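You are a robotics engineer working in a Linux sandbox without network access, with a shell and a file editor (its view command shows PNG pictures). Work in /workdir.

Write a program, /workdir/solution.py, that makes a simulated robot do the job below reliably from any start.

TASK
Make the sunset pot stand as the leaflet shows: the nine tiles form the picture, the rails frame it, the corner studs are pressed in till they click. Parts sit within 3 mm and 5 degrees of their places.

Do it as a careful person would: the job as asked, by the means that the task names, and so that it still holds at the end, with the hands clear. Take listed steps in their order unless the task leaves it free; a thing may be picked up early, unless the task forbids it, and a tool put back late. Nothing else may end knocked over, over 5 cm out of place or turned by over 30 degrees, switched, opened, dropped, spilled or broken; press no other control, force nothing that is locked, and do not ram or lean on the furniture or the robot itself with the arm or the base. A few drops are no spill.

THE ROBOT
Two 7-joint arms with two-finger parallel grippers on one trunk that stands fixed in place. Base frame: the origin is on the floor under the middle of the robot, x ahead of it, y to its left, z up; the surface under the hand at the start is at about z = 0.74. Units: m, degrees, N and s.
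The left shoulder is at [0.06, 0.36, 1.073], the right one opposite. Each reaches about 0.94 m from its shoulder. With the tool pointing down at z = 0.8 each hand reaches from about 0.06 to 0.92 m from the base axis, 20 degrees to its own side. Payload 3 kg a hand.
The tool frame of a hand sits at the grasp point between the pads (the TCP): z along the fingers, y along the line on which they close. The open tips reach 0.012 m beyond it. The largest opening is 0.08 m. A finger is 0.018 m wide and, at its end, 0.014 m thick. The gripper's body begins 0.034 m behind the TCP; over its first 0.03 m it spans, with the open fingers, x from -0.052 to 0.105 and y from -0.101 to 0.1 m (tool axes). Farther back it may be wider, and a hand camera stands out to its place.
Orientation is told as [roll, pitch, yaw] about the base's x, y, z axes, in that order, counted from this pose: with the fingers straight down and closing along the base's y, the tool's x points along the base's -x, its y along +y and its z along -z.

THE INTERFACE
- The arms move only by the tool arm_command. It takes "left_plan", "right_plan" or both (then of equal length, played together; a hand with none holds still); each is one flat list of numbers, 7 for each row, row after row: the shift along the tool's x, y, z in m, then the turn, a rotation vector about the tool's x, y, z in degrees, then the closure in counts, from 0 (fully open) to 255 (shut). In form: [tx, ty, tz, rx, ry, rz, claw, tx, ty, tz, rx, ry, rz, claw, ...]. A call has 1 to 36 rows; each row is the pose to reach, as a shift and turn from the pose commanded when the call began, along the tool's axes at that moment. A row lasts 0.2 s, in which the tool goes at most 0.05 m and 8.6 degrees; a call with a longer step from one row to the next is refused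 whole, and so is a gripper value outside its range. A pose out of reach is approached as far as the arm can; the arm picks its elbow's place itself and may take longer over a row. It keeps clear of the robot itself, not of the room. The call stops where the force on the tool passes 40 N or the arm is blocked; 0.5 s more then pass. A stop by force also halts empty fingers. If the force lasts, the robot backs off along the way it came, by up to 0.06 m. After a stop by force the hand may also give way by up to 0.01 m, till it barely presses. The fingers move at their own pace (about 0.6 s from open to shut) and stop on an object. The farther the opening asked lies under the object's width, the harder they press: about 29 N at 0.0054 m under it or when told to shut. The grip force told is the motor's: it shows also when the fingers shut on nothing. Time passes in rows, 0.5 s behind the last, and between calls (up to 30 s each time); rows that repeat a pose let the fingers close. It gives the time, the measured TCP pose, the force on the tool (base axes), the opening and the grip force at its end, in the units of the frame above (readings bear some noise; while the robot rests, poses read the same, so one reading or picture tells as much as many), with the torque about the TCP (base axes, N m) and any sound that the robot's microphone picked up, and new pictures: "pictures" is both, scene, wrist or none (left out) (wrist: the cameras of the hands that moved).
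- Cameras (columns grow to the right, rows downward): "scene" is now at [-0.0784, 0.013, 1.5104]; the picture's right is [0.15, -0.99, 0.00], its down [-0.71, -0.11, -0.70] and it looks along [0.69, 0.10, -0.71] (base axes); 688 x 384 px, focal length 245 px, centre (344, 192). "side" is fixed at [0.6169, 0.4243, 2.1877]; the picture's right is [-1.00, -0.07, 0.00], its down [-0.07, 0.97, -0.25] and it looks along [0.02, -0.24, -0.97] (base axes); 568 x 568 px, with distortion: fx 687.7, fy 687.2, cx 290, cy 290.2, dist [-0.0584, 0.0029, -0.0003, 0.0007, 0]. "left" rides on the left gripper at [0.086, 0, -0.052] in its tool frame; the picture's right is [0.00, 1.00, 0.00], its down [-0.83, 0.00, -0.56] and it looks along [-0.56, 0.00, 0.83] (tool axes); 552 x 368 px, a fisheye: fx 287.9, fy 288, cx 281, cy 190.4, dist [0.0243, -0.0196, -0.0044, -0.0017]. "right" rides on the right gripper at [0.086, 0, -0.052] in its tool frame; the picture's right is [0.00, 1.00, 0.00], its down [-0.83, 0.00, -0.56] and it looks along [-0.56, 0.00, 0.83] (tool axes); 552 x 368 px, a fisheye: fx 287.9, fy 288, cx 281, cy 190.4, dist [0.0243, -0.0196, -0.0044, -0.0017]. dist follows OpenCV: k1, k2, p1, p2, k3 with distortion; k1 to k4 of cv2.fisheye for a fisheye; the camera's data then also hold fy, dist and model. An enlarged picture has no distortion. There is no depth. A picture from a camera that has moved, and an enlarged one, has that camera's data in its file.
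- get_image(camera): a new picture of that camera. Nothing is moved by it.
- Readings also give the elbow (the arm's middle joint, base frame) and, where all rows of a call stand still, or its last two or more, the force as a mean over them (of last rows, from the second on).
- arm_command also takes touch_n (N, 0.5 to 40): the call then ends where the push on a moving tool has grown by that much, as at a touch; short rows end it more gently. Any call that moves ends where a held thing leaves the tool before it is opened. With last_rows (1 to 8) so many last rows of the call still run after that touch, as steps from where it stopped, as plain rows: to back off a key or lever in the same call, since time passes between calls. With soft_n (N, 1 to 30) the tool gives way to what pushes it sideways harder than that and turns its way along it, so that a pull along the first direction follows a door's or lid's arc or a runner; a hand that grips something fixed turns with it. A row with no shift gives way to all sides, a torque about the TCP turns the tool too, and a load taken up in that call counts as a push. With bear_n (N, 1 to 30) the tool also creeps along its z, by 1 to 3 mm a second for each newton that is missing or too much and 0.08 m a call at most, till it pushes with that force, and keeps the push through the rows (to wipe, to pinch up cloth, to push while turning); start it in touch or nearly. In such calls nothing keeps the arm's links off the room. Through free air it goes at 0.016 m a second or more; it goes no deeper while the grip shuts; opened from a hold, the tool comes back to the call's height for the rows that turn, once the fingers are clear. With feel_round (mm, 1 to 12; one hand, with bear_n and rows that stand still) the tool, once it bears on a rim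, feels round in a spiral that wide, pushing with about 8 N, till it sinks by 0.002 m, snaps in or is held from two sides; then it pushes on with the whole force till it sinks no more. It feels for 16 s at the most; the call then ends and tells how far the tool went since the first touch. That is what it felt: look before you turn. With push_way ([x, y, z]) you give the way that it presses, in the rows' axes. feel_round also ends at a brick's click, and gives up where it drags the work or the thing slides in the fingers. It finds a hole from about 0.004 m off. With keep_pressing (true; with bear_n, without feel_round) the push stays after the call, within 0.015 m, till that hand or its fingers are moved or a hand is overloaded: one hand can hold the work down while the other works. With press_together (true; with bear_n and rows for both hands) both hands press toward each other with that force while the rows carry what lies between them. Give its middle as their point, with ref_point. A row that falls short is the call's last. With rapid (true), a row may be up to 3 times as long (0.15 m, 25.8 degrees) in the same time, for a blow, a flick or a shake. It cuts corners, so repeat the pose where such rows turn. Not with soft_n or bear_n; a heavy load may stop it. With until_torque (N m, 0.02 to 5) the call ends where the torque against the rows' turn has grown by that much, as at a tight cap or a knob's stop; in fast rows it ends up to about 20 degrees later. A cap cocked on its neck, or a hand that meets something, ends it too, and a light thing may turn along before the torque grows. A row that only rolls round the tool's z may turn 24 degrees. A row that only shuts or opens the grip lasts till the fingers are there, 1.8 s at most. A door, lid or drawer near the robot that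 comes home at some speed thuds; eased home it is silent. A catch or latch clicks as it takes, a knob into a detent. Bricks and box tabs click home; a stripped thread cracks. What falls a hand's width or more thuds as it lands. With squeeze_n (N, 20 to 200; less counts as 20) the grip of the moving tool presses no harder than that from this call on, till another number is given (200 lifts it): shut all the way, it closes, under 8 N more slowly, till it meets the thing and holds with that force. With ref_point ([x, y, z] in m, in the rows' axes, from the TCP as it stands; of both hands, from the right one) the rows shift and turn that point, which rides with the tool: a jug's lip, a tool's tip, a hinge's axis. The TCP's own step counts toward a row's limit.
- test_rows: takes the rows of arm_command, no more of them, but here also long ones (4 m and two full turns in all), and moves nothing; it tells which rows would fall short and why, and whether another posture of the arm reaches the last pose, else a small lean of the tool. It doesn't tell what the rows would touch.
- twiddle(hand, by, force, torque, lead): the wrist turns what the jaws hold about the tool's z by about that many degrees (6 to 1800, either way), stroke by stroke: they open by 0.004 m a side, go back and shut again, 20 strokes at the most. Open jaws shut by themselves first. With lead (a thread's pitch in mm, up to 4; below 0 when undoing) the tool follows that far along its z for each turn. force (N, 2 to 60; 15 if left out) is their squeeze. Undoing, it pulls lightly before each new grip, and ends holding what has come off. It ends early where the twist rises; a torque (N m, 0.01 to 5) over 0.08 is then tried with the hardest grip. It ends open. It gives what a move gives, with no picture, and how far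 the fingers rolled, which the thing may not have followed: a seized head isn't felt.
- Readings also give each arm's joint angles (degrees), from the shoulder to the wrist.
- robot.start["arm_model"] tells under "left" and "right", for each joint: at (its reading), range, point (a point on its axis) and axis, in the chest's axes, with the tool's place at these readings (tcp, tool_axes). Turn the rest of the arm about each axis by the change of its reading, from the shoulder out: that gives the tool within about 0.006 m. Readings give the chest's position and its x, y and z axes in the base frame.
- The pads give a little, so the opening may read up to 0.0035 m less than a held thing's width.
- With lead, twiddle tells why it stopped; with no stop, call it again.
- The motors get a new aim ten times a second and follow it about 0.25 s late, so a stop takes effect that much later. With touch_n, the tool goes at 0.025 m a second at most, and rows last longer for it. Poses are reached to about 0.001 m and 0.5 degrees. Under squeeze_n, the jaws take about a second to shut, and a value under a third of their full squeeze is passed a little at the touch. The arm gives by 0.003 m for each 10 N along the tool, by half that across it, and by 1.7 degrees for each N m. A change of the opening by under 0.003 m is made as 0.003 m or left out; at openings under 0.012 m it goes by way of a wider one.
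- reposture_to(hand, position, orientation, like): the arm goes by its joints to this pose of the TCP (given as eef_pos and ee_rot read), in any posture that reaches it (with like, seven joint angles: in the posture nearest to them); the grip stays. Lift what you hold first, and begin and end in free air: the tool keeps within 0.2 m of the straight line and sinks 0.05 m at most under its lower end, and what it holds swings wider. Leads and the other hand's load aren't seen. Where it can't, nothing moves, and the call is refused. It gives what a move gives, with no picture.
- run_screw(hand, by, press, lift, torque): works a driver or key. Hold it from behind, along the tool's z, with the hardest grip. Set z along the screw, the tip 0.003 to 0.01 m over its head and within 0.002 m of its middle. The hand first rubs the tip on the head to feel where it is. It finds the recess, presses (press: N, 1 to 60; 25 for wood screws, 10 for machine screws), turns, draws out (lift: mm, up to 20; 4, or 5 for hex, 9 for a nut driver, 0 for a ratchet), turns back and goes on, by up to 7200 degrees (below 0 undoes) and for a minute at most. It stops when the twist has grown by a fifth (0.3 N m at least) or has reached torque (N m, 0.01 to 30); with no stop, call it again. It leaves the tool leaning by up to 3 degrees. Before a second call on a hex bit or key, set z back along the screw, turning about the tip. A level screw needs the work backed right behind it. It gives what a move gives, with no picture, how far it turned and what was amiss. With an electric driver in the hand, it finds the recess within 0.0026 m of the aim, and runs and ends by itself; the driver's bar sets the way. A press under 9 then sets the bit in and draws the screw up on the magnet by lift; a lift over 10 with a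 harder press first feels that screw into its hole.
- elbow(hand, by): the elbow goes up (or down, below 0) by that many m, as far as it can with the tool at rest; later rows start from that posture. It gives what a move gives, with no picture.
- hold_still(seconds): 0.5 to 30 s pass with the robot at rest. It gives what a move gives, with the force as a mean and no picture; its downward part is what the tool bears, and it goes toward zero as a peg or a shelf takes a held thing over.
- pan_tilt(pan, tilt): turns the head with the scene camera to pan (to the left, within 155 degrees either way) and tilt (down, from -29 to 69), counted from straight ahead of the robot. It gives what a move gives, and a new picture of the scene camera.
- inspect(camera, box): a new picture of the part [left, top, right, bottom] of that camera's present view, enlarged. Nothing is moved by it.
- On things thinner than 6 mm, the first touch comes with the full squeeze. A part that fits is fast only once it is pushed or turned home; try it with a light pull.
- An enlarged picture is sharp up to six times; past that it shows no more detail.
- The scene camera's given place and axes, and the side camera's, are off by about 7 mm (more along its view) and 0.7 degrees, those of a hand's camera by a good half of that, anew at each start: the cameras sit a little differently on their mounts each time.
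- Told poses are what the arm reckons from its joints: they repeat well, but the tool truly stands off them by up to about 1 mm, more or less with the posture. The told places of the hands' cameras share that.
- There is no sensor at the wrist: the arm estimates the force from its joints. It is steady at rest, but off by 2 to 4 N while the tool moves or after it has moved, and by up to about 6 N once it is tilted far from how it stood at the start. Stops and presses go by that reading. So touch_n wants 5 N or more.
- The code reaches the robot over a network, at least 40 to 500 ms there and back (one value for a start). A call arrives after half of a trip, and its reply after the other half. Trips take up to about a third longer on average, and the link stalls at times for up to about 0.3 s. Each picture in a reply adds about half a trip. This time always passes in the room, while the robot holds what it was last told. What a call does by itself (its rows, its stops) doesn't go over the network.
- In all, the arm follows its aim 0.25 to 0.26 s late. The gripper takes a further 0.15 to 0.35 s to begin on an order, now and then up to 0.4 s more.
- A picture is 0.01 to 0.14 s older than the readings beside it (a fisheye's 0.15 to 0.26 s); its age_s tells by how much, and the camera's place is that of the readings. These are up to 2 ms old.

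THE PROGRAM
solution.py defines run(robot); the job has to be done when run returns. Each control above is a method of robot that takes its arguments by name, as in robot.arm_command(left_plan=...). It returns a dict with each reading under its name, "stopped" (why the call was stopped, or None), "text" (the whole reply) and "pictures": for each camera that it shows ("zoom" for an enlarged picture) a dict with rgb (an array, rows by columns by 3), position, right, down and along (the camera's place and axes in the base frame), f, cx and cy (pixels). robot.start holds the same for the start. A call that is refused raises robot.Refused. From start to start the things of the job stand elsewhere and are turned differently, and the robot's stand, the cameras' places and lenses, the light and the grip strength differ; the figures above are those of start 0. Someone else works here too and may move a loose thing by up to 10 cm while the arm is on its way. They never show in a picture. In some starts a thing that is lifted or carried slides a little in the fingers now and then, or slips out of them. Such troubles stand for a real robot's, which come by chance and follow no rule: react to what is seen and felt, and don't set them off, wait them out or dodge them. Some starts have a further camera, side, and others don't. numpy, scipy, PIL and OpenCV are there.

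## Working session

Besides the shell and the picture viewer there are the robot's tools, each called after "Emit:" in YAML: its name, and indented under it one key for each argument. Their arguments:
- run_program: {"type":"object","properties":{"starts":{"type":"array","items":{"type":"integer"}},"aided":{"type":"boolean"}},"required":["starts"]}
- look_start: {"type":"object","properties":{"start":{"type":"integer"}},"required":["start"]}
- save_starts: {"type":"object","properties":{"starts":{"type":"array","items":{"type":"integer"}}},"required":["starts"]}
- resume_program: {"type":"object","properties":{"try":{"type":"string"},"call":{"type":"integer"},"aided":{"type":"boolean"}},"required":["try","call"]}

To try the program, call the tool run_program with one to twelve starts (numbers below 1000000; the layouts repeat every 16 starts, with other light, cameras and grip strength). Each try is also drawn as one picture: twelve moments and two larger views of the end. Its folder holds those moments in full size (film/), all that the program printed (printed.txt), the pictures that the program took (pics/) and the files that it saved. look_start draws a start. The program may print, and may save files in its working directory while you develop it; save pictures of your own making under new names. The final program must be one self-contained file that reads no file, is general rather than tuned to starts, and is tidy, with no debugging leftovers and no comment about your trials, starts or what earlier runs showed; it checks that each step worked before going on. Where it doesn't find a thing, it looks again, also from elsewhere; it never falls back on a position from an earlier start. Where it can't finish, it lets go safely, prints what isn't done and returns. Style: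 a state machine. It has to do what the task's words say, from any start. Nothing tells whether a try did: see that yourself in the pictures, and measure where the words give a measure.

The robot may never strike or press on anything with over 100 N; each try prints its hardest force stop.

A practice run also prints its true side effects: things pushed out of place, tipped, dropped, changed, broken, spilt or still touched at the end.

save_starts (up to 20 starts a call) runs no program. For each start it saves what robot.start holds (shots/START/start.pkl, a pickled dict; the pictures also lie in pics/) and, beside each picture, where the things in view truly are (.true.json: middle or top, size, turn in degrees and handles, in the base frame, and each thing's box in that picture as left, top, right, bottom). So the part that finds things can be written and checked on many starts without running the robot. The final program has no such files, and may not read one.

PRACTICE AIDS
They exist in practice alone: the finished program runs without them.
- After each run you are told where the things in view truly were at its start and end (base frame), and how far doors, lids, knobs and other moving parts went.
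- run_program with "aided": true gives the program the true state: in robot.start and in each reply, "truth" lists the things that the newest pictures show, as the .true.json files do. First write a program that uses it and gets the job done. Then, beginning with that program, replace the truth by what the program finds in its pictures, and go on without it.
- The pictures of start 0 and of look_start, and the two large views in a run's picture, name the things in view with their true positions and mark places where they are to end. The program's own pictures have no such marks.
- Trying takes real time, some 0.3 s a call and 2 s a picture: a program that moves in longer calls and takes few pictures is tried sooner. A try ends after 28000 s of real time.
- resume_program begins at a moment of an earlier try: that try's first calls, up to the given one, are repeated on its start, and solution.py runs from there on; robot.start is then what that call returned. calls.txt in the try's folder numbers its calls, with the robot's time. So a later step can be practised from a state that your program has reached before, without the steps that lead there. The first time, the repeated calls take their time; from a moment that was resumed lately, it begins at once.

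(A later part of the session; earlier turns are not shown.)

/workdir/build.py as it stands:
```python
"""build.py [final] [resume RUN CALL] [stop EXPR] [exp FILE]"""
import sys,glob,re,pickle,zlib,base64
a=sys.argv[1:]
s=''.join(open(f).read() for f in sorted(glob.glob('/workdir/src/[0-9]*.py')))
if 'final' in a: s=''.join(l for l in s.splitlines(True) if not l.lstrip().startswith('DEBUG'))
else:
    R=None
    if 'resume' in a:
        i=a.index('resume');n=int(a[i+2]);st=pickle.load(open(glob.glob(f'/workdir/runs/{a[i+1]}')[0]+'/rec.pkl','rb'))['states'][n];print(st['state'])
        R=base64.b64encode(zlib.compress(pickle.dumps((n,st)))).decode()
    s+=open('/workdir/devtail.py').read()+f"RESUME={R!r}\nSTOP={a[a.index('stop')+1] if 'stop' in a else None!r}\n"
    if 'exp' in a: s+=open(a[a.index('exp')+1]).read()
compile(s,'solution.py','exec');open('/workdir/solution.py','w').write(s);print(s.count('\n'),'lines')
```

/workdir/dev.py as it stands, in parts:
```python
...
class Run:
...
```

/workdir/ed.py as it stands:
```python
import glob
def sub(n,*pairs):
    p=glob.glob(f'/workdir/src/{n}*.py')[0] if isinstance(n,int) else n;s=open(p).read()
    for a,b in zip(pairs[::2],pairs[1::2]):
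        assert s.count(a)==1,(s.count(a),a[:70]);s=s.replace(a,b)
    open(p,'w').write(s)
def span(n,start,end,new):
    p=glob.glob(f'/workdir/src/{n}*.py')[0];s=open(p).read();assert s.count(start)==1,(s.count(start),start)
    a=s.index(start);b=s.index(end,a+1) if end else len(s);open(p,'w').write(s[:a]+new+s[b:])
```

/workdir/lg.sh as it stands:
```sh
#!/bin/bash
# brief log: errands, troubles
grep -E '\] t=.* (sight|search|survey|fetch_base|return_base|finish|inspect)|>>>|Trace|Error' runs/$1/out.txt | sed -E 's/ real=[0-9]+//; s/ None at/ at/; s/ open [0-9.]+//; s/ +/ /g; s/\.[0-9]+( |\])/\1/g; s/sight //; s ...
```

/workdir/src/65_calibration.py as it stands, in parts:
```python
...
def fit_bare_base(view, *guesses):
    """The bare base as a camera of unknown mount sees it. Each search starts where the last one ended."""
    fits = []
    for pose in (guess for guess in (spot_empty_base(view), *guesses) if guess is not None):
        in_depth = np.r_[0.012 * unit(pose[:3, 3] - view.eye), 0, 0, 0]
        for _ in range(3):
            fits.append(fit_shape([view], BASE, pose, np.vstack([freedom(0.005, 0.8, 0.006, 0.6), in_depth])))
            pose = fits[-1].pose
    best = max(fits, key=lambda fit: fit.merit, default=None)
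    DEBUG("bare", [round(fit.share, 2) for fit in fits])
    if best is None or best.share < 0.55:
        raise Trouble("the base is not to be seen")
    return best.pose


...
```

```bash
cd /workdir && cat > a.py <<'E'
from dev import *
r=Run('027_start212');print(r.log[238][2]['stopped']);print(r.log[238][2]['text'][600:][-700:])
E
python3 a.py; cat src/70_planning.py | sed -n 60,400p
```

```text
stopped in row 13 (left hand): the force on the tool passed its limit at 40 N (the readings are from after the stop); the commanded pose is now the measured one
out the tool's z of: [220.0, -130.0]
chest position: [0.0001, -0.0001, 1.0731]
chest axes: [[1.0, 0.0, -0.0001], [0.0, 1.0, 0.0], [0.0001, 0.0, 1.0]]
head pan, tilt: [4.1, 42.1]
stops so far: 1, the hardest at 40 N
stopped in row 13 (left hand): the force on the tool passed its limit at 40 N (the readings are from after the stop); the commanded pose is now the measured one

    @property
    def tool(self):
        return self.part.pose @ self.grasp.tool


def cost_of(errand):
    return errand.cost if errand else np.inf


def cheapest(errands):
    return min(filter(None, errands), key=cost_of, default=None)


class Planner:
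    def __init__(self, bench, arms):
        self.bench, self.arms = bench, arms
        self.failures = []   # the manner and the tool's pose of errands that went wrong

    def doubt(self, manner, tool):
        """A cost for trying again what has gone wrong."""
        offs = [apart(tool, pose) for failed, pose in self.failures if failed == manner]
        return sum(distance < 0.012 and (angle < 10 or manner != "carry") for distance, angle in offs)

    @staticmethod
    def near(boxes, pose):
        return [box for box in boxes if box.distance(pose[:3, 3]) < 0.2]

    @staticmethod
    def room(tool, kind, solids):
        """The widest useful opening at which the hand fits here, with a cost for tightness."""
        if separation(body_boxes(tool), solids) < 0.005:
            return None
        for play, spare, cost in ((0.007, 0.003, 0), (0.004, 0.002, 0.5), (0.0025, 0.001, 1.5)):
            reach = [box.grown((spare, spare, 0)).at(tool) for box in fingers(kind.width + 2 * play)]
            if separation(reach, solids) > TIP_ROOM - spare * np.sin(np.radians(norm(lean_of(tool)))):
                return kind.width + 2 * play, cost
        return None

    def picks(self, part, solids, square=False):
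        """The ways to take the part as it lies, best first."""
        solids, found = self.near(solids, part.pose), []
        for grasp in GRASPS[part.kind]:
            tool = part.pose @ grasp.tool
            if square > grasp.square or norm(lean_of(tool)) > 56 or abs(tool[2, 1]) > 0.35:
                continue
            strains = {arm: arm.strain(tool) for arm in self.arms}
            room = min(strains.values()) < np.inf and self.room(tool, part.kind, solids)
            if room:
                cost = grasp.cost + room[1] + self.doubt("carry", tool)
                found += [Errand(arm, part, grasp, room[0], cost + strain) for arm, strain in strains.items()
                          if strain < np.inf]
        return sorted(found, key=lambda errand: errand.cost)

    def ease(self, part, solids, square=False):
        """The cost of the best way to take the part as it lies."""
        return cost_of(cheapest(self.picks(part, solids, square)))

    def drop(self, tool, kind, solids, slack=0.0):
        """How far above this pose the hand has to let go, or None if that is too far."""
        for height in np.arange(0, MOST_DROP[kind] + slack + 1e-6, 0.0004):
            if separation(hand_boxes(raised(tool, height), kind.width + 0.007), solids) > TIP_ROOM:
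                return height
        return None

    def fitting(self, part, place, solids):
        """The best way to carry the part straight to its place."""
        best, goal = None, self.bench.base @ place.pose
        around = self.near(solids, goal)
        for pick, alike in product(self.picks(part, solids, square=True), part.kind.alike):
            tool = goal @ alike @ pick.grasp.tool
            if pick.cost >= cost_of(best):
                break
            cost = pick.cost + pick.arm.strain(tool) if tilt_of(alike) < 1 else np.inf
            drop = self.drop(tool, part.kind, around) if cost < np.inf else None
            if drop is not None:
                roll = pick.arm.posture(tool)[2] - pick.arm.posture(pick.tool)[2]
                cost += 300 * drop + abs(roll) / 600 + 0.5 * abs(part.middle[1] - pick.arm.shoulder[1])
                if cost < cost_of(best):
                    best = replace(pick, cost=cost, goal=goal @ alike, place=place)
        return best

    def free_spots(self, part, solids, wish, tilt=0.0):
        """Poses on the board where the part could lie with room round it, the most wished first."""
        reach = BOARD_HALF - part.kind.width / 2 - 0.006
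        grid = product(np.linspace(-reach[0], reach[0], 15), np.linspace(-reach[1], reach[1], 38), [0])
        standing = [box for box in solids if box.corners()[:, 2].max() > self.bench.board_z + 0.002]
        for point in sorted(to_world(self.bench.board, list(grid)), key=wish):
            if clearance(standing, point[None] + (0, 0, 0.003)) < part.kind.width / 2 + 0.012:
                continue
            for yaw, alike in product(range(0, 360, 30), part.kind.alike if tilt else [np.eye(4)]):
                pose = resting(part.kind.shape, level(*point, yaw) @ rigid(turn=(0, tilt, 0)) @ alike, point[2])
                corners = to_local(self.bench.board, to_world(pose, part.kind.shape.corners))
                if (abs(corners[:, :2]) < BOARD_HALF).all() and separation(part.kind.shape.at(pose), standing) > 0.012:
                    yield pose

    def setting_down(self, part, solids, spots, worth, patience=40):
        """The best way to carry the part to one of these spots; worth gives the cost of going on from there."""
        picks, best, tried = self.picks(part, solids)[:24], None, 0
        for spot in spots if picks else ():
            around, options = self.near(solids, spot), []
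            for pick in picks:
                tool = spot @ pick.grasp.tool
                strain = pick.arm.strain(tool) if norm(lean_of(tool)) < 56 else np.inf
                room = strain < np.inf and self.room(tool, part.kind, around)
                if room:
                    cost = pick.cost + strain + room[1] + apart(spot, part.pose)[1] / 200
                    options.append(replace(pick, goal=spot, cost=cost))
                    break
            for option in options:
                option.cost += worth(replace(part, pose=spot))
                best = option if option.cost < cost_of(best) else best
                tried += 1 if best else 0.1
            if tried > patience:
                break
        return best

    def presses(self, part, solids):
        """The ways to lay the fingertips on the part's top."""
        half, corners = part.kind.half, part.surroundings(0)
        summit = corners[np.argsort(corners[:, 2])[-4:]].mean(0)
        for arm, pitch, back, flip in product(self.arms, (0, 20, 32, 44), (0, 0.012, 0.024), (0, 180)):
            outward = unit((part.middle - arm.shoulder) * (1, 1, 0))
            spot = *np.clip(-back * outward @ part.pose[:3, :2], 0.007 - half[:2], half[:2] - 0.007), half[2]
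            spot = to_world(part.pose, spot) if tilt_of(part.pose) < 45 else summit
            yaw = np.degrees(np.arctan2(outward[1], outward[0])) if pitch else yaw_of(part.pose) + 90
            tool = tool_pose((0, 0, 0), yaw + flip, pitch * np.cross(outward, (0, 0, 1))[:2])
            tip = to_world(tool, (-PAD_HALF * np.sign(round(tool[2, 0], 3)), 0, TIP))
            tool = shifted(tool, spot - tip)
            opening = 0 if pitch else half[0] / 2
            cost = arm.strain(tool) + pitch / 30 + 40 * back + (0 if pitch else tilt_of(part.pose) / 4)
            body = body_boxes(tool)
            if cost < np.inf and separation(body, solids + part.boxes) > 0.012:
                yield Errand(arm, part, Grasp(inverse(part.pose) @ tool, 0, 0, False), opening, cost, manner="drag")

    def dragging(self, part, solids, goals):
        """The best way to drag the part to one of these goals, each given with a cost."""
        best, presses = None, list(self.presses(part, solids))
        for (goal, worth), press in product(goals, presses):
            tool = slide(part.pose, goal) @ press.tool
            cost = press.cost + worth + press.arm.strain(tool) + self.doubt("drag", press.tool)
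            if cost < cost_of(best) and separation(body_boxes(tool), solids) > 0.012:
                best = replace(press, goal=goal, cost=cost)
        return best

    def drag_way(self, part, heading):
        """The poses at which the part could be left if it were dragged this way."""
        bench, shape = self.bench, part.kind.shape
        others = boxes_of(bench.loose, without=part) + bench.stand() + [bench.leaflet.wall]
        for distance in (*np.arange(0.01, 0.075, 0.01), 0.09, 0.11, 0.13):
            goal = bench.at_rest(shape, shifted(part.pose, to_world(level(0, 0, 0, heading), (distance, 0, 0))))
            off_table = bench.table.grown((-0.025, -0.025, 0.05)).distance(goal[:3, 3]) > 0
            if off_table or separation(shape.at(goal), others) < 0.003 or goal[2, 3] > part.middle[2] + 0.007:
                return
            if shape is STUD or max(tilt_of(goal), tilt_of(bench.at_rest(shape, shifted(goal, (0.008, 0, 0))))) < 1:
                yield goal

    def drawing_near(self, part, solids):
        """A drag that brings a part from where the hands hardly get at it to where it can be taken."""
        goals, bound = [], self.ease(part, solids) - 1
        for heading in (180, 150, 210, 110, 250, 90, 270):
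            detour = ((heading - 180) / 55) ** 2
            for goal in self.drag_way(part, heading) if detour < bound else ():
                cost = self.ease(replace(part, pose=goal), solids) + detour
                if cost < bound:
                    goals.append((goal, cost + 250 * apart(goal, part.pose)[0] ** 2))
        return self.dragging(part, solids, goals)

    def clearing_leaflet(self, part, solids):
        """A drag of a rail along its length, if it lies too near to the leaflet to be swung."""
        for shift in sorted(0.03 * np.arange(-4, 5), key=abs):
            goal = part.pose @ level(shift, 0, 0)
            boxes = RAIL.at(raised(goal, 0.003))
            on_table = self.bench.table.distance(boxes[0].corners()).max() < 0.025
            if on_table and separation(boxes, solids) > 0 and separation(boxes, [self.bench.leaflet.wall]) > 0.042:
                return self.dragging(part, solids, [(goal, 0)]) if shift else None
        return None

    def swinging(self, part, solids):
        """A stroke that turns a far rail toward the line of the arm, so that a leaning hand can take its end."""
        depth, errands = 0.0055, []

        def straddle(skew):
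            """The opening at which jaws that stand askew touch the rail, and how far apart along it they do."""
            secant, slope = 1 / np.cos(np.radians(skew)), abs(np.tan(np.radians(skew)))
            return 2 * (RAIL_HALF * secant + depth * slope), 2 * (RAIL_HALF * slope + depth * secant)

        for arm, turn, skew, swing, pitch, pivot in product(
                self.arms, RAILS.alike, (30, 45, 60, 66), (10, 17, 25), (30, 38, 45), (-0.015, 0, 0.012, 0.024)):
            end = part.pose @ turn @ level(-RAIL_HALF_LENGTH, 0, 0)
            ahead, left, _ = -to_local(end, arm.shoulder)
            if not swing < abs(np.degrees(np.arctan2(left, ahead))) < 110:
                continue
            skew, swing = np.copysign((skew, swing), left)
            swung = end @ level(pivot, 0, 0, swing) @ level(-pivot, 0, 0)
            (wide, long), (narrow, short) = straddle(skew), straddle(skew - swing)
            jaws = pitched_tool(-pitch, RAIL_HALF - depth) @ QUARTER_TURNS[2]
            first = end @ level(0.008 + long / 2, 0, 0, skew) @ jaws
            last = swung @ level(0.008 + long - short / 2, 0, 0, skew - swing) @ jaws
            goal, opening = swung @ inverse(end) @ part.pose, wide + 0.012
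            cost = arm.strain(first) + arm.strain(last) + self.doubt("swing", first) + abs(skew) / 100 - abs(swing) / 5
            if (cost < np.inf and separation(RAIL.at(raised(goal, 0.003)), solids) > 0
                    and separation(hand_boxes(first, opening) + hand_boxes(last, opening), solids) > 0):
                grasp = Grasp(inverse(part.pose) @ first, depth, 0, False)
                errands.append(Errand(arm, part, grasp, opening, cost, goal, manner="swing", stroke=(last, narrow)))
        return cheapest(errands)

    def tipping(self, part, solids, wish):
        """A carry that leaves a fallen stud on its side, such that the next can stand it up."""
        tilt = STUD_TOPPLE if tilt_of(part.pose) > STUD_TOPPLE else STUD_LEAN

        def worth(moved):
            fallen = nudged(moved.pose, 0, (tilt - STUD_LEAN) * unit(np.cross(moved.pose[:3, 2], (0, 0, 1))))
            return self.ease(replace(moved, pose=resting(STUD, fallen, self.bench.board_z)), solids)

        return self.setting_down(part, solids, self.free_spots(part, solids, wish, tilt), worth)

    def rake_strokes(self, part):
        """By arm and grasp, the cost and the ends of a stroke with a sloping rail that draws the part to the board."""
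        table, strokes = raised(self.bench.board, -BOARD_THICK), {}
        lying = inverse(table) @ part.pose
        far, _, top = to_world(lying, part.kind.shape.corners).max(0)
        near = BOARD_HALF[0] + part.kind.width
        for slope, arm, grasp in product((18, 22, 26, 30, 35), self.arms, GRASPS[RAILS] if far > near + 0.0015 else ()):
            lead = (top - 0.004) / np.tan(np.radians(slope))
            from_end = level(-RAIL_HALF_LENGTH, 0, RAIL_HALF, 180 * (grasp.tool[0, 3] > 0))
            blade = rigid((lead, lying[1, 3], 0.0002), (0, slope, 0)) @ from_end
            first, last = (table @ shifted(blade, (x, 0, 0)) for x in (far + 0.005, near - 0.003))
            cost = arm.strain(first @ grasp.tool) + arm.strain(last @ grasp.tool) - slope / 3
            boxes = RAIL.at(first) + hand_boxes(first @ grasp.tool, RAILS.width)
            if cost < np.inf and separation(boxes, self.bench.solids(part)) > 0:
                strokes[arm, grasp] = cost, (first, last)
        return strokes

    def raking(self, part):
        """A rake of a part that lies beyond reach, or a carry of a rail to where it can be taken for that."""
        strokes = self.rake_strokes(part)
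        rails = [other for other in self.bench.loose if other.kind is RAILS and other is not part and strokes]

        def with_rail(rail, solids):
            picks = ((pick, *strokes[pick.arm, pick.grasp]) for pick in self.picks(rail, solids)
                     if (pick.arm, pick.grasp) in strokes)
            return cheapest(replace(pick, cost=pick.cost + cost, goal=rail.pose, stroke=ends)
                            for pick, cost, ends in picks)

        def handed_over(rail, solids):
            spots = self.free_spots(rail, solids, lambda point: norm(point[:2] - (0.7, 0.3 * part.middle[1])))
            return self.setting_down(rail, solids, spots, lambda moved: cost_of(with_rail(moved, solids)), patience=20)

        return (cheapest(with_rail(rail, self.bench.solids(rail)) for rail in rails)
                or next(filter(None, (handed_over(rail, self.bench.solids(rail)) for rail in rails)), None))

    def pressing(self, part, place):
        """The handiest way to press on a part that lies in its place."""
        def cost(press):
            distance, angle = apart(press.arm.pose, press.tool)
            return press.cost + 2 * distance + angle / 400 + self.doubt("press", press.tool)

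        presses = self.presses(part, self.bench.solids(part))
        return cheapest(replace(press, manner="press", place=place, cost=cost(press) - 2) for press in presses)

    def direct(self, place, parts):
        """The best single move that fills the place."""
        errands = []
        for part in filter(place.takes, parts):
            solids, lying = self.bench.solids(part), inverse(self.bench.base) @ part.pose
            distance, angle = apart(place.seat(lying), lying)
            errands.append(self.fitting(part, place, solids))
            if part.kind is not TILES and place.filled_by(lying):
                errands.append(self.pressing(part, place))
            elif part.kind is not STUDS and distance < 0.012 and angle < 20:
                errands.append(self.dragging(part, solids, [(self.bench.base @ place.seat(lying), 0)]))
        return cheapest(errand and replace(errand, place=place) for errand in errands)

    def relay(self, place):
        """A move that brings a part to where it can be taken for the place."""
        target = (self.bench.base @ place.pose)[:3, 3]
        for part in sorted(filter(place.takes, self.bench.loose), key=lambda part: norm(part.middle - target)):
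            solids = self.bench.solids(part)

            def worth(moved):
                return cost_of(self.fitting(moved, place, solids))

            def wish(point):
                return norm(point - target) + 0.5 * norm(point - part.middle) + 0.3 * point[0]

            errand = self.setting_down(part, solids, self.free_spots(part, solids, wish), worth)
            if part.kind is STUDS and not errand and tilt_of(part.pose) > 45:
                errand = self.tipping(part, solids, wish)
            if not errand or (part.kind is not STUDS and errand.grasp.cost > 2):
                errand = self.drawing_near(part, solids) or errand
            if part.kind is RAILS and not errand and not self.picks(part, self.bench.ground()):
                errand = self.clearing_leaflet(part, solids) or self.swinging(part, solids)
            errand = errand or self.raking(part)
            if errand:
                return errand
        return None

    def removal(self, part, site):
        """A carry that takes the part off the site, to where it is easy to take again."""
        solids = self.bench.solids(part)

        def worth(moved):
            return min(self.ease(moved, solids + site, square=True), 8.0)

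        def wish(point):
            return norm(point - part.middle) + 2 * max(point[0] - 0.78, 0) + 2 * max(0.17 - abs(point[1]), 0)

        return self.setting_down(part, solids, self.free_spots(part, solids + site, wish), worth)

    def unloading(self, arm):
        """Where the hand can set down what it holds, however that sits in the fingers."""
        solids, grasp = self.bench.solids(), Grasp(inverse(arm.load.pose), 0, 0, False)
        here = arm.pose[:3, 3]
        for tilt in (0, STUD_LEAN, STUD_TOPPLE) if arm.load.kind is STUDS else (0,):
            for spot in self.free_spots(arm.load, solids, lambda point: norm(point - here) + 0.5 * point[0], tilt):
                tool = raised(spot @ grasp.tool, 0.002)
                if arm.strain(tool) < 1 and self.room(tool, arm.load.kind, solids):
                    return Errand(arm, arm.load.at(arm.pose), grasp, arm.opening, 0, spot)
        return None
```

```bash
cd /workdir && for d in runs/01[2-6]* runs/020*; do grep -m2 "  base #" $d/out.txt | awk '{printf "%s ", $(NF-6)}'; done; echo; python3 - <<'E'
from ed import *
sub(65,"best.share < 0.55","best.share < 0.62")
E
python3 build.py stop "sum(' recover' in l for l in open('out.txt'))>14"
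```

```text
0.97 0.98 0.96 0.95 0.92 0.94 0.90 0.94 0.98 0.95 0.96 0.95 0.92 0.87 0.95 0.93 0.92 0.94 0.91 0.94 0.95 0.95 0.97 0.93 0.92 0.89 0.91 0.91 0.94 0.96 0.82 0.98 0.97 0.92 0.91 0.93 0.91 0.93 0.90 0.93 0.93 0.90 0.92 0.92 0.94 0.94 0.96 0.89 0.90 0.93 0.92 0.95 0.94 0.93 0.91 0.94 0.94 0.92 0.95 0.94 0.94 
2388 lines
```

Emit:
run_program:
  starts: [219,235,251,267,283,218,220,221]

```text
start 219: the program ran to its end; ended at 1038 s after 565 calls; force stops 0; side effects: none; picture: runs/028_start219/film.png
truly, at the start (base frame, m): gull tile middle [0.744, 0.427, 0.745], turned 0.0 degrees; cloud tile middle [0.612, 0.207, 0.755], turned 129.0 degrees; flock tile middle [0.603, -0.048, 0.755], turned -160.0 degrees; shore tile middle [0.59, 0.331, 0.755], turned 10.0 degrees; sail tile middle [0.859, 0.142, 0.755], turned 15.0 degrees; sun tile middle [0.748, 0.115, 0.755], turned -2.0 degrees; bow tile middle [0.75, 0.275, 0.755], turned 103.0 degrees; stern tile middle [0.622, 0.063, 0.755], turned 51.0 degrees; wave tile middle [0.859, 0.233, 0.755], turned 2.0 degrees; frame rail middle [0.928, -0.287, 0.748], turned -86.0 degrees; frame rail middle [0.795, -0.262, 0.758], turned 0.0 degrees; frame rail middle [0.795, -0.314, 0.758], turned 0.0 degrees; frame rail middle [0.756, -0.366, 0.758], turned 0.0 degrees; corner stud middle [0.581, -0.169, 0.763], turned -122.0 degrees; corner stud middle [0.598, -0.34, 0.763], turned -172.0 degrees; corner stud middle [0.582, -0.397, 0.763], turned 128.0 degrees
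truly, at the end (base frame, m): gull tile middle [0.841, 0.002, 0.769], turned -90.0 degrees; cloud tile middle [0.842, -0.051, 0.769], turned -90.0 degrees; flock tile middle [0.842, -0.104, 0.769], turned -91.0 degrees; shore tile middle [0.788, 0.001, 0.769], turned -89.0 degrees; sail tile middle [0.789, -0.051, 0.769], turned -90.0 degrees; sun tile middle [0.789, -0.104, 0.769], turned -91.0 degrees; bow tile middle [0.736, 0.001, 0.769], turned -89.0 degrees; stern tile middle [0.737, -0.051, 0.769], turned -90.0 degrees; wave tile middle [0.736, -0.103, 0.769], turned -90.0 degrees; frame rail middle [0.877, -0.051, 0.768], turned -90.0 degrees; frame rail middle [0.788, -0.139, 0.768], turned 0.0 degrees; frame rail middle [0.701, -0.051, 0.768], turned 90.0 degrees; frame rail middle [0.789, 0.037, 0.768], turned 0.0 degrees; corner stud middle [0.702, 0.037, 0.773], turned -90.0 degrees; corner stud middle [0.702, -0.139, 0.773], turned 180.0 degrees; corner stud middle [0.878, 0.037, 0.773], turned 180.0 degrees
In the step fit_in: the tile left the fingers.
In the step pick: the fingers missed the tile.
In the step pick: the tile left the fingers.
In the step choose: no way is open to fit the far rail.
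The pot stand is built.

start 235: the program ran to its end; ended at 1193 s after 628 calls; force stops 0; side effects: none; picture: runs/028_start235/film.png
truly, at the start (base frame, m): gull tile middle [0.744, 0.427, 0.745], turned 0.0 degrees; cloud tile middle [0.612, 0.207, 0.755], turned 129.0 degrees; flock tile middle [0.603, -0.048, 0.755], turned -160.0 degrees; shore tile middle [0.59, 0.331, 0.755], turned 10.0 degrees; sail tile middle [0.859, 0.142, 0.755], turned 15.0 degrees; sun tile middle [0.748, 0.115, 0.755], turned -2.0 degrees; bow tile middle [0.75, 0.275, 0.755], turned 103.0 degrees; stern tile middle [0.622, 0.063, 0.755], turned 51.0 degrees; wave tile middle [0.859, 0.233, 0.755], turned 2.0 degrees; frame rail middle [0.928, -0.287, 0.748], turned -86.0 degrees; frame rail middle [0.795, -0.262, 0.758], turned 0.0 degrees; frame rail middle [0.795, -0.314, 0.758], turned 0.0 degrees; frame rail middle [0.756, -0.366, 0.758], turned 0.0 degrees; corner stud middle [0.581, -0.169, 0.763], turned -122.0 degrees; corner stud middle [0.598, -0.34, 0.763], turned -172.0 degrees; corner stud middle [0.582, -0.397, 0.763], turned 128.0 degrees
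truly, at the end (base frame, m): gull tile middle [0.842, 0.003, 0.769], turned -90.0 degrees; cloud tile middle [0.842, -0.05, 0.769], turned -90.0 degrees; flock tile middle [0.842, -0.103, 0.769], turned -91.0 degrees; shore tile middle [0.789, 0.003, 0.769], turned -90.0 degrees; sail tile middle [0.79, -0.049, 0.769], turned -90.0 degrees; sun tile middle [0.789, -0.103, 0.769], turned -91.0 degrees; bow tile middle [0.736, 0.003, 0.769], turned -90.0 degrees; stern tile middle [0.737, -0.049, 0.769], turned -90.0 degrees; wave tile middle [0.737, -0.102, 0.769], turned -91.0 degrees; frame rail middle [0.877, -0.049, 0.768], turned -90.0 degrees; frame rail middle [0.789, -0.137, 0.768], turned 0.0 degrees; frame rail middle [0.702, -0.05, 0.768], turned 90.0 degrees; frame rail middle [0.789, 0.038, 0.768], turned 0.0 degrees; corner stud middle [0.702, 0.039, 0.773], turned -89.0 degrees; corner stud middle [0.702, -0.137, 0.773], turned 179.0 degrees; corner stud middle [0.878, 0.038, 0.773], turned 180.0 degrees
In the step pick: the tile left the fingers.
In the step fit_in: the tile left the fingers.
In the step fit_in: the rail left the fingers.
In the step fit_in: the rail left the fingers.
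In the step fit_in: the rail left the fingers.
In the step choose: no way is open to fit the far rail.
The pot stand is built.

start 251: the program ran to its end; ended at 952 s after 575 calls; force stops 0; side effects: none; picture: runs/028_start251/film.png
truly, at the start (base frame, m): gull tile middle [0.744, 0.427, 0.745], turned 0.0 degrees; cloud tile middle [0.612, 0.207, 0.755], turned 129.0 degrees; flock tile middle [0.603, -0.048, 0.755], turned -160.0 degrees; shore tile middle [0.59, 0.331, 0.755], turned 10.0 degrees; sail tile middle [0.859, 0.142, 0.755], turned 15.0 degrees; sun tile middle [0.748, 0.115, 0.755], turned -2.0 degrees; bow tile middle [0.75, 0.275, 0.755], turned 103.0 degrees; stern tile middle [0.622, 0.063, 0.755], turned 51.0 degrees; wave tile middle [0.859, 0.233, 0.755], turned 2.0 degrees; frame rail middle [0.928, -0.287, 0.748], turned -86.0 degrees; frame rail middle [0.795, -0.262, 0.758], turned 0.0 degrees; frame rail middle [0.795, -0.314, 0.758], turned 0.0 degrees; frame rail middle [0.756, -0.366, 0.758], turned 0.0 degrees; corner stud middle [0.581, -0.169, 0.763], turned -122.0 degrees; corner stud middle [0.598, -0.34, 0.763], turned -172.0 degrees; corner stud middle [0.582, -0.397, 0.763], turned 128.0 degrees
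truly, at the end (base frame, m): gull tile middle [0.842, 0.003, 0.769], turned -90.0 degrees; cloud tile middle [0.842, -0.049, 0.769], turned -90.0 degrees; flock tile middle [0.842, -0.102, 0.769], turned -90.0 degrees; shore tile middle [0.79, 0.003, 0.769], turned -90.0 degrees; sail tile middle [0.789, -0.049, 0.769], turned -90.0 degrees; sun tile middle [0.79, -0.102, 0.769], turned -90.0 degrees; bow tile middle [0.737, 0.003, 0.769], turned -90.0 degrees; stern tile middle [0.737, -0.049, 0.769], turned -90.0 degrees; wave tile middle [0.737, -0.102, 0.769], turned -90.0 degrees; frame rail middle [0.878, -0.05, 0.768], turned -90.0 degrees; frame rail middle [0.789, -0.137, 0.768], turned 0.0 degrees; frame rail middle [0.701, -0.05, 0.768], turned 90.0 degrees; frame rail middle [0.789, 0.039, 0.768], turned 0.0 degrees; corner stud middle [0.702, 0.038, 0.773], turned -90.0 degrees; corner stud middle [0.702, -0.138, 0.773], turned -179.0 degrees; corner stud middle [0.878, 0.039, 0.773], turned 180.0 degrees
In the step pick: the fingers missed the tile.
In the step choose: no way is open to fit the far rail.
The pot stand is built.

start 267: the program ran to its end; ended at 1089 s after 547 calls; force stops 0; side effects: none; picture: runs/028_start267/film.png
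truly, at the start (base frame, m): gull tile middle [0.744, 0.427, 0.745], turned 0.0 degrees; cloud tile middle [0.612, 0.207, 0.755], turned 129.0 degrees; flock tile middle [0.603, -0.048, 0.755], turned -160.0 degrees; shore tile middle [0.59, 0.331, 0.755], turned 10.0 degrees; sail tile middle [0.859, 0.142, 0.755], turned 15.0 degrees; sun tile middle [0.748, 0.115, 0.755], turned -2.0 degrees; bow tile middle [0.75, 0.275, 0.755], turned 103.0 degrees; stern tile middle [0.622, 0.063, 0.755], turned 51.0 degrees; wave tile middle [0.859, 0.233, 0.755], turned 2.0 degrees; frame rail middle [0.928, -0.287, 0.748], turned -86.0 degrees; frame rail middle [0.795, -0.262, 0.758], turned 0.0 degrees; frame rail middle [0.795, -0.314, 0.758], turned 0.0 degrees; frame rail middle [0.756, -0.366, 0.758], turned 0.0 degrees; corner stud middle [0.581, -0.169, 0.763], turned -122.0 degrees; corner stud middle [0.598, -0.34, 0.763], turned -172.0 degrees; corner stud middle [0.582, -0.397, 0.763], turned 128.0 degrees
truly, at the end (base frame, m): gull tile middle [0.841, 0.004, 0.769], turned -90.0 degrees; cloud tile middle [0.842, -0.049, 0.769], turned -90.0 degrees; flock tile middle [0.841, -0.102, 0.769], turned -90.0 degrees; shore tile middle [0.788, 0.004, 0.769], turned -90.0 degrees; sail tile middle [0.789, -0.049, 0.769], turned -90.0 degrees; sun tile middle [0.789, -0.102, 0.769], turned -90.0 degrees; bow tile middle [0.736, 0.004, 0.769], turned -89.0 degrees; stern tile middle [0.737, -0.049, 0.769], turned -90.0 degrees; wave tile middle [0.737, -0.101, 0.769], turned -90.0 degrees; frame rail middle [0.877, -0.048, 0.768], turned -90.0 degrees; frame rail middle [0.789, -0.137, 0.768], turned 0.0 degrees; frame rail middle [0.701, -0.049, 0.768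], turned 90.0 degrees; frame rail middle [0.788, 0.039, 0.768], turned 0.0 degrees; corner stud middle [0.701, 0.039, 0.773], turned -90.0 degrees; corner stud middle [0.702, -0.137, 0.773], turned -180.0 degrees; corner stud middle [0.877, 0.039, 0.773], turned 180.0 degrees
In the step pick: the fingers missed the tile.
The pot stand is built.

start 283: the program ran to its end; ended at 1081 s after 593 calls; force stops 0; side effects: none; picture: runs/028_start283/film.png
truly, at the start (base frame, m): gull tile middle [0.744, 0.427, 0.745], turned 0.0 degrees; cloud tile middle [0.612, 0.207, 0.755], turned 129.0 degrees; flock tile middle [0.603, -0.048, 0.755], turned -160.0 degrees; shore tile middle [0.59, 0.331, 0.755], turned 10.0 degrees; sail tile middle [0.859, 0.142, 0.755], turned 15.0 degrees; sun tile middle [0.748, 0.115, 0.755], turned -2.0 degrees; bow tile middle [0.75, 0.275, 0.755], turned 103.0 degrees; stern tile middle [0.622, 0.063, 0.755], turned 51.0 degrees; wave tile middle [0.859, 0.233, 0.755], turned 2.0 degrees; frame rail middle [0.928, -0.287, 0.748], turned -86.0 degrees; frame rail middle [0.795, -0.262, 0.758], turned 0.0 degrees; frame rail middle [0.795, -0.314, 0.758], turned 0.0 degrees; frame rail middle [0.756, -0.366, 0.758], turned 0.0 degrees; corner stud middle [0.581, -0.169, 0.763], turned -122.0 degrees; corner stud middle [0.598, -0.34, 0.763], turned -172.0 degrees; corner stud middle [0.582, -0.397, 0.763], turned 128.0 degrees
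truly, at the end (base frame, m): gull tile middle [0.842, 0.003, 0.769], turned -89.0 degrees; cloud tile middle [0.842, -0.05, 0.769], turned -90.0 degrees; flock tile middle [0.842, -0.103, 0.769], turned -90.0 degrees; shore tile middle [0.79, 0.003, 0.769], turned -90.0 degrees; sail tile middle [0.79, -0.049, 0.769], turned -90.0 degrees; sun tile middle [0.789, -0.103, 0.769], turned -90.0 degrees; bow tile middle [0.737, 0.003, 0.769], turned -90.0 degrees; stern tile middle [0.738, -0.05, 0.769], turned -90.0 degrees; wave tile middle [0.737, -0.103, 0.769], turned -90.0 degrees; frame rail middle [0.878, -0.049, 0.768], turned -90.0 degrees; frame rail middle [0.79, -0.138, 0.768], turned 0.0 degrees; frame rail middle [0.702, -0.049, 0.768], turned 90.0 degrees; frame rail middle [0.789, 0.038, 0.768], turned 0.0 degrees; corner stud middle [0.878, 0.038, 0.773], turned -90.0 degrees; corner stud middle [0.702, -0.138, 0.773], turned 180.0 degrees; corner stud middle [0.702, 0.038, 0.773], turned 179.0 degrees
In the step fit_in: the tile left the fingers.
In the step pick: the fingers met something beside the tile.
In the step pick: the rail left the fingers.
In the step fit_in: the rail left the fingers.
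The pot stand is built.

start 218: the program ran to its end; ended at 958 s after 485 calls; force stops 0; side effects: none; picture: runs/028_start218/film.png
truly, at the start (base frame, m): gull tile middle [0.835, 0.257, 0.755], turned 72.0 degrees; cloud tile middle [0.607, 0.245, 0.755], turned -32.0 degrees; flock tile middle [0.885, 0.175, 0.755], turned 159.0 degrees; shore tile middle [0.57, 0.058, 0.753], turned 82.0 degrees; sail tile middle [0.869, 0.403, 0.754], turned 55.0 degrees; sun tile middle [0.713, 0.23, 0.755], turned -116.0 degrees; bow tile middle [0.661, 0.34, 0.755], turned 89.0 degrees; stern tile middle [0.588, 0.158, 0.755], turned 161.0 degrees; wave tile middle [0.734, 0.413, 0.752], turned 75.0 degrees; frame rail middle [0.795, -0.16, 0.758], turned 0.0 degrees; frame rail middle [0.789, -0.393, 0.758], turned 0.0 degrees; frame rail middle [0.824, -0.268, 0.758], turned -177.0 degrees; frame rail middle [0.795, -0.316, 0.758], turned 0.0 degrees; corner stud middle [0.623, -0.215, 0.763], turned -172.0 degrees; corner stud middle [0.661, -0.377, 0.763], turned 48.0 degrees; corner stud middle [0.563, -0.156, 0.753], turned -86.0 degrees
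truly, at the end (base frame, m): gull tile middle [0.843, 0.052, 0.769], turned -90.0 degrees; cloud tile middle [0.842, -0.001, 0.769], turned -90.0 degrees; flock tile middle [0.843, -0.054, 0.769], turned -91.0 degrees; shore tile middle [0.789, 0.052, 0.769], turned -90.0 degrees; sail tile middle [0.79, -0.001, 0.769], turned -90.0 degrees; sun tile middle [0.789, -0.054, 0.769], turned -90.0 degrees; bow tile middle [0.737, 0.052, 0.769], turned -90.0 degrees; stern tile middle [0.737, -0.001, 0.769], turned -90.0 degrees; wave tile middle [0.737, -0.053, 0.769], turned -90.0 degrees; frame rail middle [0.878, -0.001, 0.768], turned 90.0 degrees; frame rail middle [0.702, 0.0, 0.768], turned 90.0 degrees; frame rail middle [0.789, -0.088, 0.768], turned 180.0 degrees; frame rail middle [0.79, 0.087, 0.768], turned 0.0 degrees; corner stud middle [0.702, -0.088, 0.773], turned 179.0 degrees; corner stud middle [0.702, 0.088, 0.773], turned 89.0 degrees; corner stud middle [0.878, 0.087, 0.773], turned -90.0 degrees
In the step pick: the fingers missed the tile.
The pot stand is built.

start 220: the program ran to its end; ended at 979 s after 494 calls; force stops 0; side effects: none; picture: runs/028_start220/film.png
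truly, at the start (base frame, m): gull tile middle [0.919, 0.404, 0.753], turned -45.0 degrees; cloud tile middle [0.777, 0.252, 0.755], turned 5.0 degrees; flock tile middle [0.877, 0.279, 0.755], turned 86.0 degrees; shore tile middle [0.679, 0.215, 0.755], turned 165.0 degrees; sail tile middle [0.639, 0.404, 0.755], turned -166.0 degrees; sun tile middle [0.583, 0.27, 0.755], turned -89.0 degrees; bow tile middle [0.751, 0.382, 0.755], turned 98.0 degrees; stern tile middle [0.62, 0.123, 0.755], turned 133.0 degrees; wave tile middle [0.718, 0.46, 0.752], turned 85.0 degrees; frame rail middle [0.795, -0.11, 0.758], turned 0.0 degrees; frame rail middle [0.795, -0.162, 0.758], turned 0.0 degrees; frame rail middle [0.795, -0.214, 0.758], turned 0.0 degrees; frame rail middle [0.795, -0.266, 0.758], turned 0.0 degrees; corner stud middle [0.845, -0.323, 0.763], turned -130.0 degrees; corner stud middle [0.594, -0.293, 0.763], turned -31.0 degrees; corner stud middle [0.689, -0.324, 0.763], turned -72.0 degrees
truly, at the end (base frame, m): gull tile middle [0.841, 0.103, 0.769], turned -90.0 degrees; cloud tile middle [0.843, 0.049, 0.769], turned -90.0 degrees; flock tile middle [0.843, -0.003, 0.769], turned -90.0 degrees; shore tile middle [0.789, 0.102, 0.769], turned -89.0 degrees; sail tile middle [0.79, 0.05, 0.769], turned -90.0 degrees; sun tile middle [0.79, -0.003, 0.769], turned -90.0 degrees; bow tile middle [0.737, 0.102, 0.769], turned -89.0 degrees; stern tile middle [0.738, 0.049, 0.769], turned -90.0 degrees; wave tile middle [0.738, -0.003, 0.769], turned -90.0 degrees; frame rail middle [0.878, 0.05, 0.768], turned 90.0 degrees; frame rail middle [0.789, -0.038, 0.768], turned 0.0 degrees; frame rail middle [0.702, 0.05, 0.768], turned 90.0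 degrees; frame rail middle [0.789, 0.138, 0.768], turned 0.0 degrees; corner stud middle [0.702, 0.138, 0.773], turned -90.0 degrees; corner stud middle [0.702, -0.038, 0.773], turned -1.0 degrees; corner stud middle [0.878, -0.038, 0.773], turned -90.0 degrees
The pot stand is built.

start 221: the program ran to its end; ended at 980 s after 501 calls; force stops 0; side effects: none; picture: runs/028_start221/film.png
truly, at the start (base frame, m): gull tile middle [0.761, 0.517, 0.751], turned 99.0 degrees; cloud tile middle [0.658, 0.337, 0.755], turned 172.0 degrees; flock tile middle [0.833, 0.276, 0.755], turned -109.0 degrees; shore tile middle [0.747, 0.433, 0.755], turned 153.0 degrees; sail tile middle [0.862, 0.476, 0.755], turned 134.0 degrees; sun tile middle [0.748, 0.31, 0.755], turned 65.0 degrees; bow tile middle [0.859, 0.385, 0.755], turned 100.0 degrees; stern tile middle [0.651, 0.255, 0.755], turned 32.0 degrees; wave tile middle [0.623, 0.517, 0.752], turned 21.0 degrees; frame rail middle [0.686, -0.156, 0.758], turned -89.0 degrees; frame rail middle [0.612, 0.063, 0.758], turned 118.0 degrees; frame rail middle [0.795, -0.164, 0.758], turned 0.0 degrees; frame rail middle [0.795, -0.216, 0.758], turned 0.0 degrees; corner stud middle [0.787, -0.283, 0.763], turned 1.0 degrees; corner stud middle [0.615, -0.258, 0.763], turned 8.0 degrees; corner stud middle [0.562, -0.199, 0.753], turned 80.0 degrees
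truly, at the end (base frame, m): gull tile middle [0.842, 0.153, 0.769], turned -89.0 degrees; cloud tile middle [0.843, 0.1, 0.769], turned -90.0 degrees; flock tile middle [0.841, 0.047, 0.769], turned -91.0 degrees; shore tile middle [0.789, 0.153, 0.769], turned -90.0 degrees; sail tile middle [0.79, 0.099, 0.769], turned -90.0 degrees; sun tile middle [0.789, 0.047, 0.769], turned -91.0 degrees; bow tile middle [0.737, 0.152, 0.769], turned -90.0 degrees; stern tile middle [0.738, 0.1, 0.769], turned -90.0 degrees; wave tile middle [0.737, 0.047, 0.769], turned -91.0 degrees; frame rail middle [0.877, 0.099, 0.768], turned -90.0 degrees; frame rail middle [0.789, 0.188, 0.768], turned -180.0 degrees; frame rail middle [0.789, 0.012, 0.768], turned 0.0 degrees; frame rail middle [0.702, 0.1, 0.768], turned 90.0 degrees; corner stud middle [0.702, 0.012, 0.773], turned 0.0 degrees; corner stud middle [0.878, 0.011, 0.773], turned -1.0 degrees; corner stud middle [0.878, 0.187, 0.773], turned 90.0 degrees
In the step pick: the tile left the fingers.
In the step fit_in: the stud left the fingers.
The pot stand is built.
```

```bash
cd /workdir; for s in 219 235 251 267; do echo "== $s"; ./lg.sh 028_start$s | sed -n '/drag right rail/,/the far rail$/p' | cut -c1-120; done; python3 odd.py '028*' | grep snaps | cut -c1-130
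```

```text
== 219
[355] t=657 drag right rail at [ 928 -286 747] tilt 0 lean 44 cost 2 -> [ 934 -376 747]
[357] t=663 drag right rail at [ 927 -286 748] tilt 12 lean 44 cost 2 -> [ 933 -376 748]
>>> In the step choose: no way is open to fit the far rail.
[366] t=684 survey 
[373] t=697 swing right rail at [ 935 -377 747] tilt 0 lean 45 cost -1 -> [ 951 -374 747]
[384] t=730 swing right rail at [ 948 -370 747] tilt 4 lean 41 cost -0 -> [ 957 -367 747]
[394] t=746 swing right rail at [ 956 -365 748] tilt 2 lean 43 cost -2 -> [ 970 -356 747]
[404] t=761 swing right rail at [ 975 -355 748] tilt 2 lean 43 cost -4 -> [ 988 -335 747]
[414] t=776 carry right rail at [ 992 -336 748] tilt 1 lean 35 cost 7 -> [ 831 -248 757]
[429] t=801 carry right rail at [ 830 -248 757] tilt 0 lean 0 cost 1 -> the far rail
== 235
[335] t=606 drag right rail at [ 795 -261 757] tilt 0 lean 0 cost 0 -> [ 769 -246 757]
[344] t=650 carry right rail at [ 778 -290 757] tilt 0 lean 0 cost 1 -> the near rail
>>> In the step fit_in: the rail left the fingers.
[354] t=666 survey 
[359] t=669 drag right rail at [ 773 -280 757] tilt 0 lean 0 cost 0 -> [ 756 -290 757]
[368] t=715 carry right rail at [ 757 -291 757] tilt 1 lean 1 cost 1 -> the near rail
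>>> In the step fit_in: the rail left the fingers.
[378] t=732 survey 
[383] t=736 carry right rail at [ 705 -189 765] tilt 8 lean 8 cost 1 -> the near rail
[405] t=790 carry right rail at [ 769 -247 757] tilt 0 lean 0 cost 1 -> the right rail
[428] t=831 drag right rail at [ 927 -287 747] tilt 0 lean 44 cost 2 -> [ 934 -376 747]
>>> In the step choose: no way is open to fit the far rail.
[437] t=855 survey 
[443] t=865 swing right rail at [ 934 -378 747] tilt 0 lean 45 cost -3 -> [ 956 -371 747]
[455] t=900 swing right rail at [ 954 -376 747] tilt 0 lean 45 cost -3 -> [ 974 -363 747]
[465] t=916 swing right rail at [ 971 -363 748] tilt 1 lean 44 cost -4 -> [ 988 -340 748]
[476] t=932 carry right rail at [ 993 -337 747] tilt 0 lean 36 cost 6 -> [ 831 -248 757]
[491] t=960 carry right rail at [ 831 -247 758] tilt 0 lean 0 cost 1 -> the far rail
== 251
[353] t=576 drag right rail at [ 928 -286 747] tilt 0 lean 44 cost 2 -> [ 935 -376 747]
>>> In the step choose: no way is open to fit the far rail.
[362] t=599 survey 
[369] t=610 swing right rail at [ 936 -373 747] tilt 0 lean 45 cost -1 -> [ 952 -370 747]
[380] t=643 swing right rail at [ 950 -372 748 ] tilt 2 lean 43 cost -0 -> [ 959 -369 748]
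[390] t=656 swing right rail at [ 956 -368 748] tilt 4 lean 41 cost 0 -> [ 965 -364 748]
[400] t=671 swing right rail at [ 962 -361 748] tilt 5 lean 41 cost -0 -> [ 970 -356 748 ]
[410] t=686 swing right rail at [ 962 -361 748] tilt 4 lean 42 cost -1 -> [ 975 -351 746]
[421] t=699 carry right rail at [ 986 -341 747] tilt 0 lean 46 cost 10 -> [ 832 -310 757]
[436] t=725 carry right rail at [ 832 -310 758 ] tilt 2 lean 2 cost 1 -> the far rail
== 267
[352] t=705 drag right rail at [ 914 -284 758] tilt 1 lean 32 cost 3 -> [ 844 -284 757]
[355] t=714 drag right rail at [ 928 -290 747] tilt 0 lean 44 cost 2 -> [ 934 -380 747]
[364] t=738 swing right rail at [ 934 -379 747] tilt 0 lean 45 cost -3 -> [ 957 -372 748]
[374] t=758 swing right rail at [ 962 -371 748 ] tilt 0 lean 45 cost -4 -> [ 982 -351 748]
[384] t=775 carry right rail at [ 995 -346 749] tilt 3 lean 35 cost 7 -> [ 830 -249 757]
[399] t=804 carry right rail at [ 830 -248 758] tilt 0 lean 0 cost 1 -> the far rail
028_start218 snaps 4 proud 0.5 [1.3, 1.4, 1.6, 1.2] part0.84#0 load0.9#23 base0.73#106 
028_start219 snaps 4 proud 0.2 [1.2, 1.2, 1.5, 1.2] part0.65#69 load0.85#147 base0.66#191 heck0.87#202 
028_start220 snaps 4 proud 0.2 [1.6, 1.2, 1.5, 1.4] part0.85#104 load0.88#63 base0.64#142 heck0.84#147 
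028_start221 snaps 4 proud 0.3 [1.1, 1.4, 1.3, 1.2] part0.87#112 load0.87#103 base0.74#141 
028_start235 snaps 4 proud 0.1 [1.2, 1.4, 1.3, 1.4] part0.7#164 load0.87#196 base0.69#179 
028_start251 snaps 4 proud 0.3 [1.3, 1.2, 1.5, 1.3] part0.58#117 load0.85#149 base0.65#173 
028_start267 snaps 4 proud 0.3 [1.4, 1.9, 1.4, 1.6] part0.6#95 load0.9#113 base0.76#157 heck0.91#168 
028_start283 snaps 4 proud 0.2 [1.2, 1.3, 1.0, 1.3] part0.8#3 load0.84#127 base0.73#168 
```

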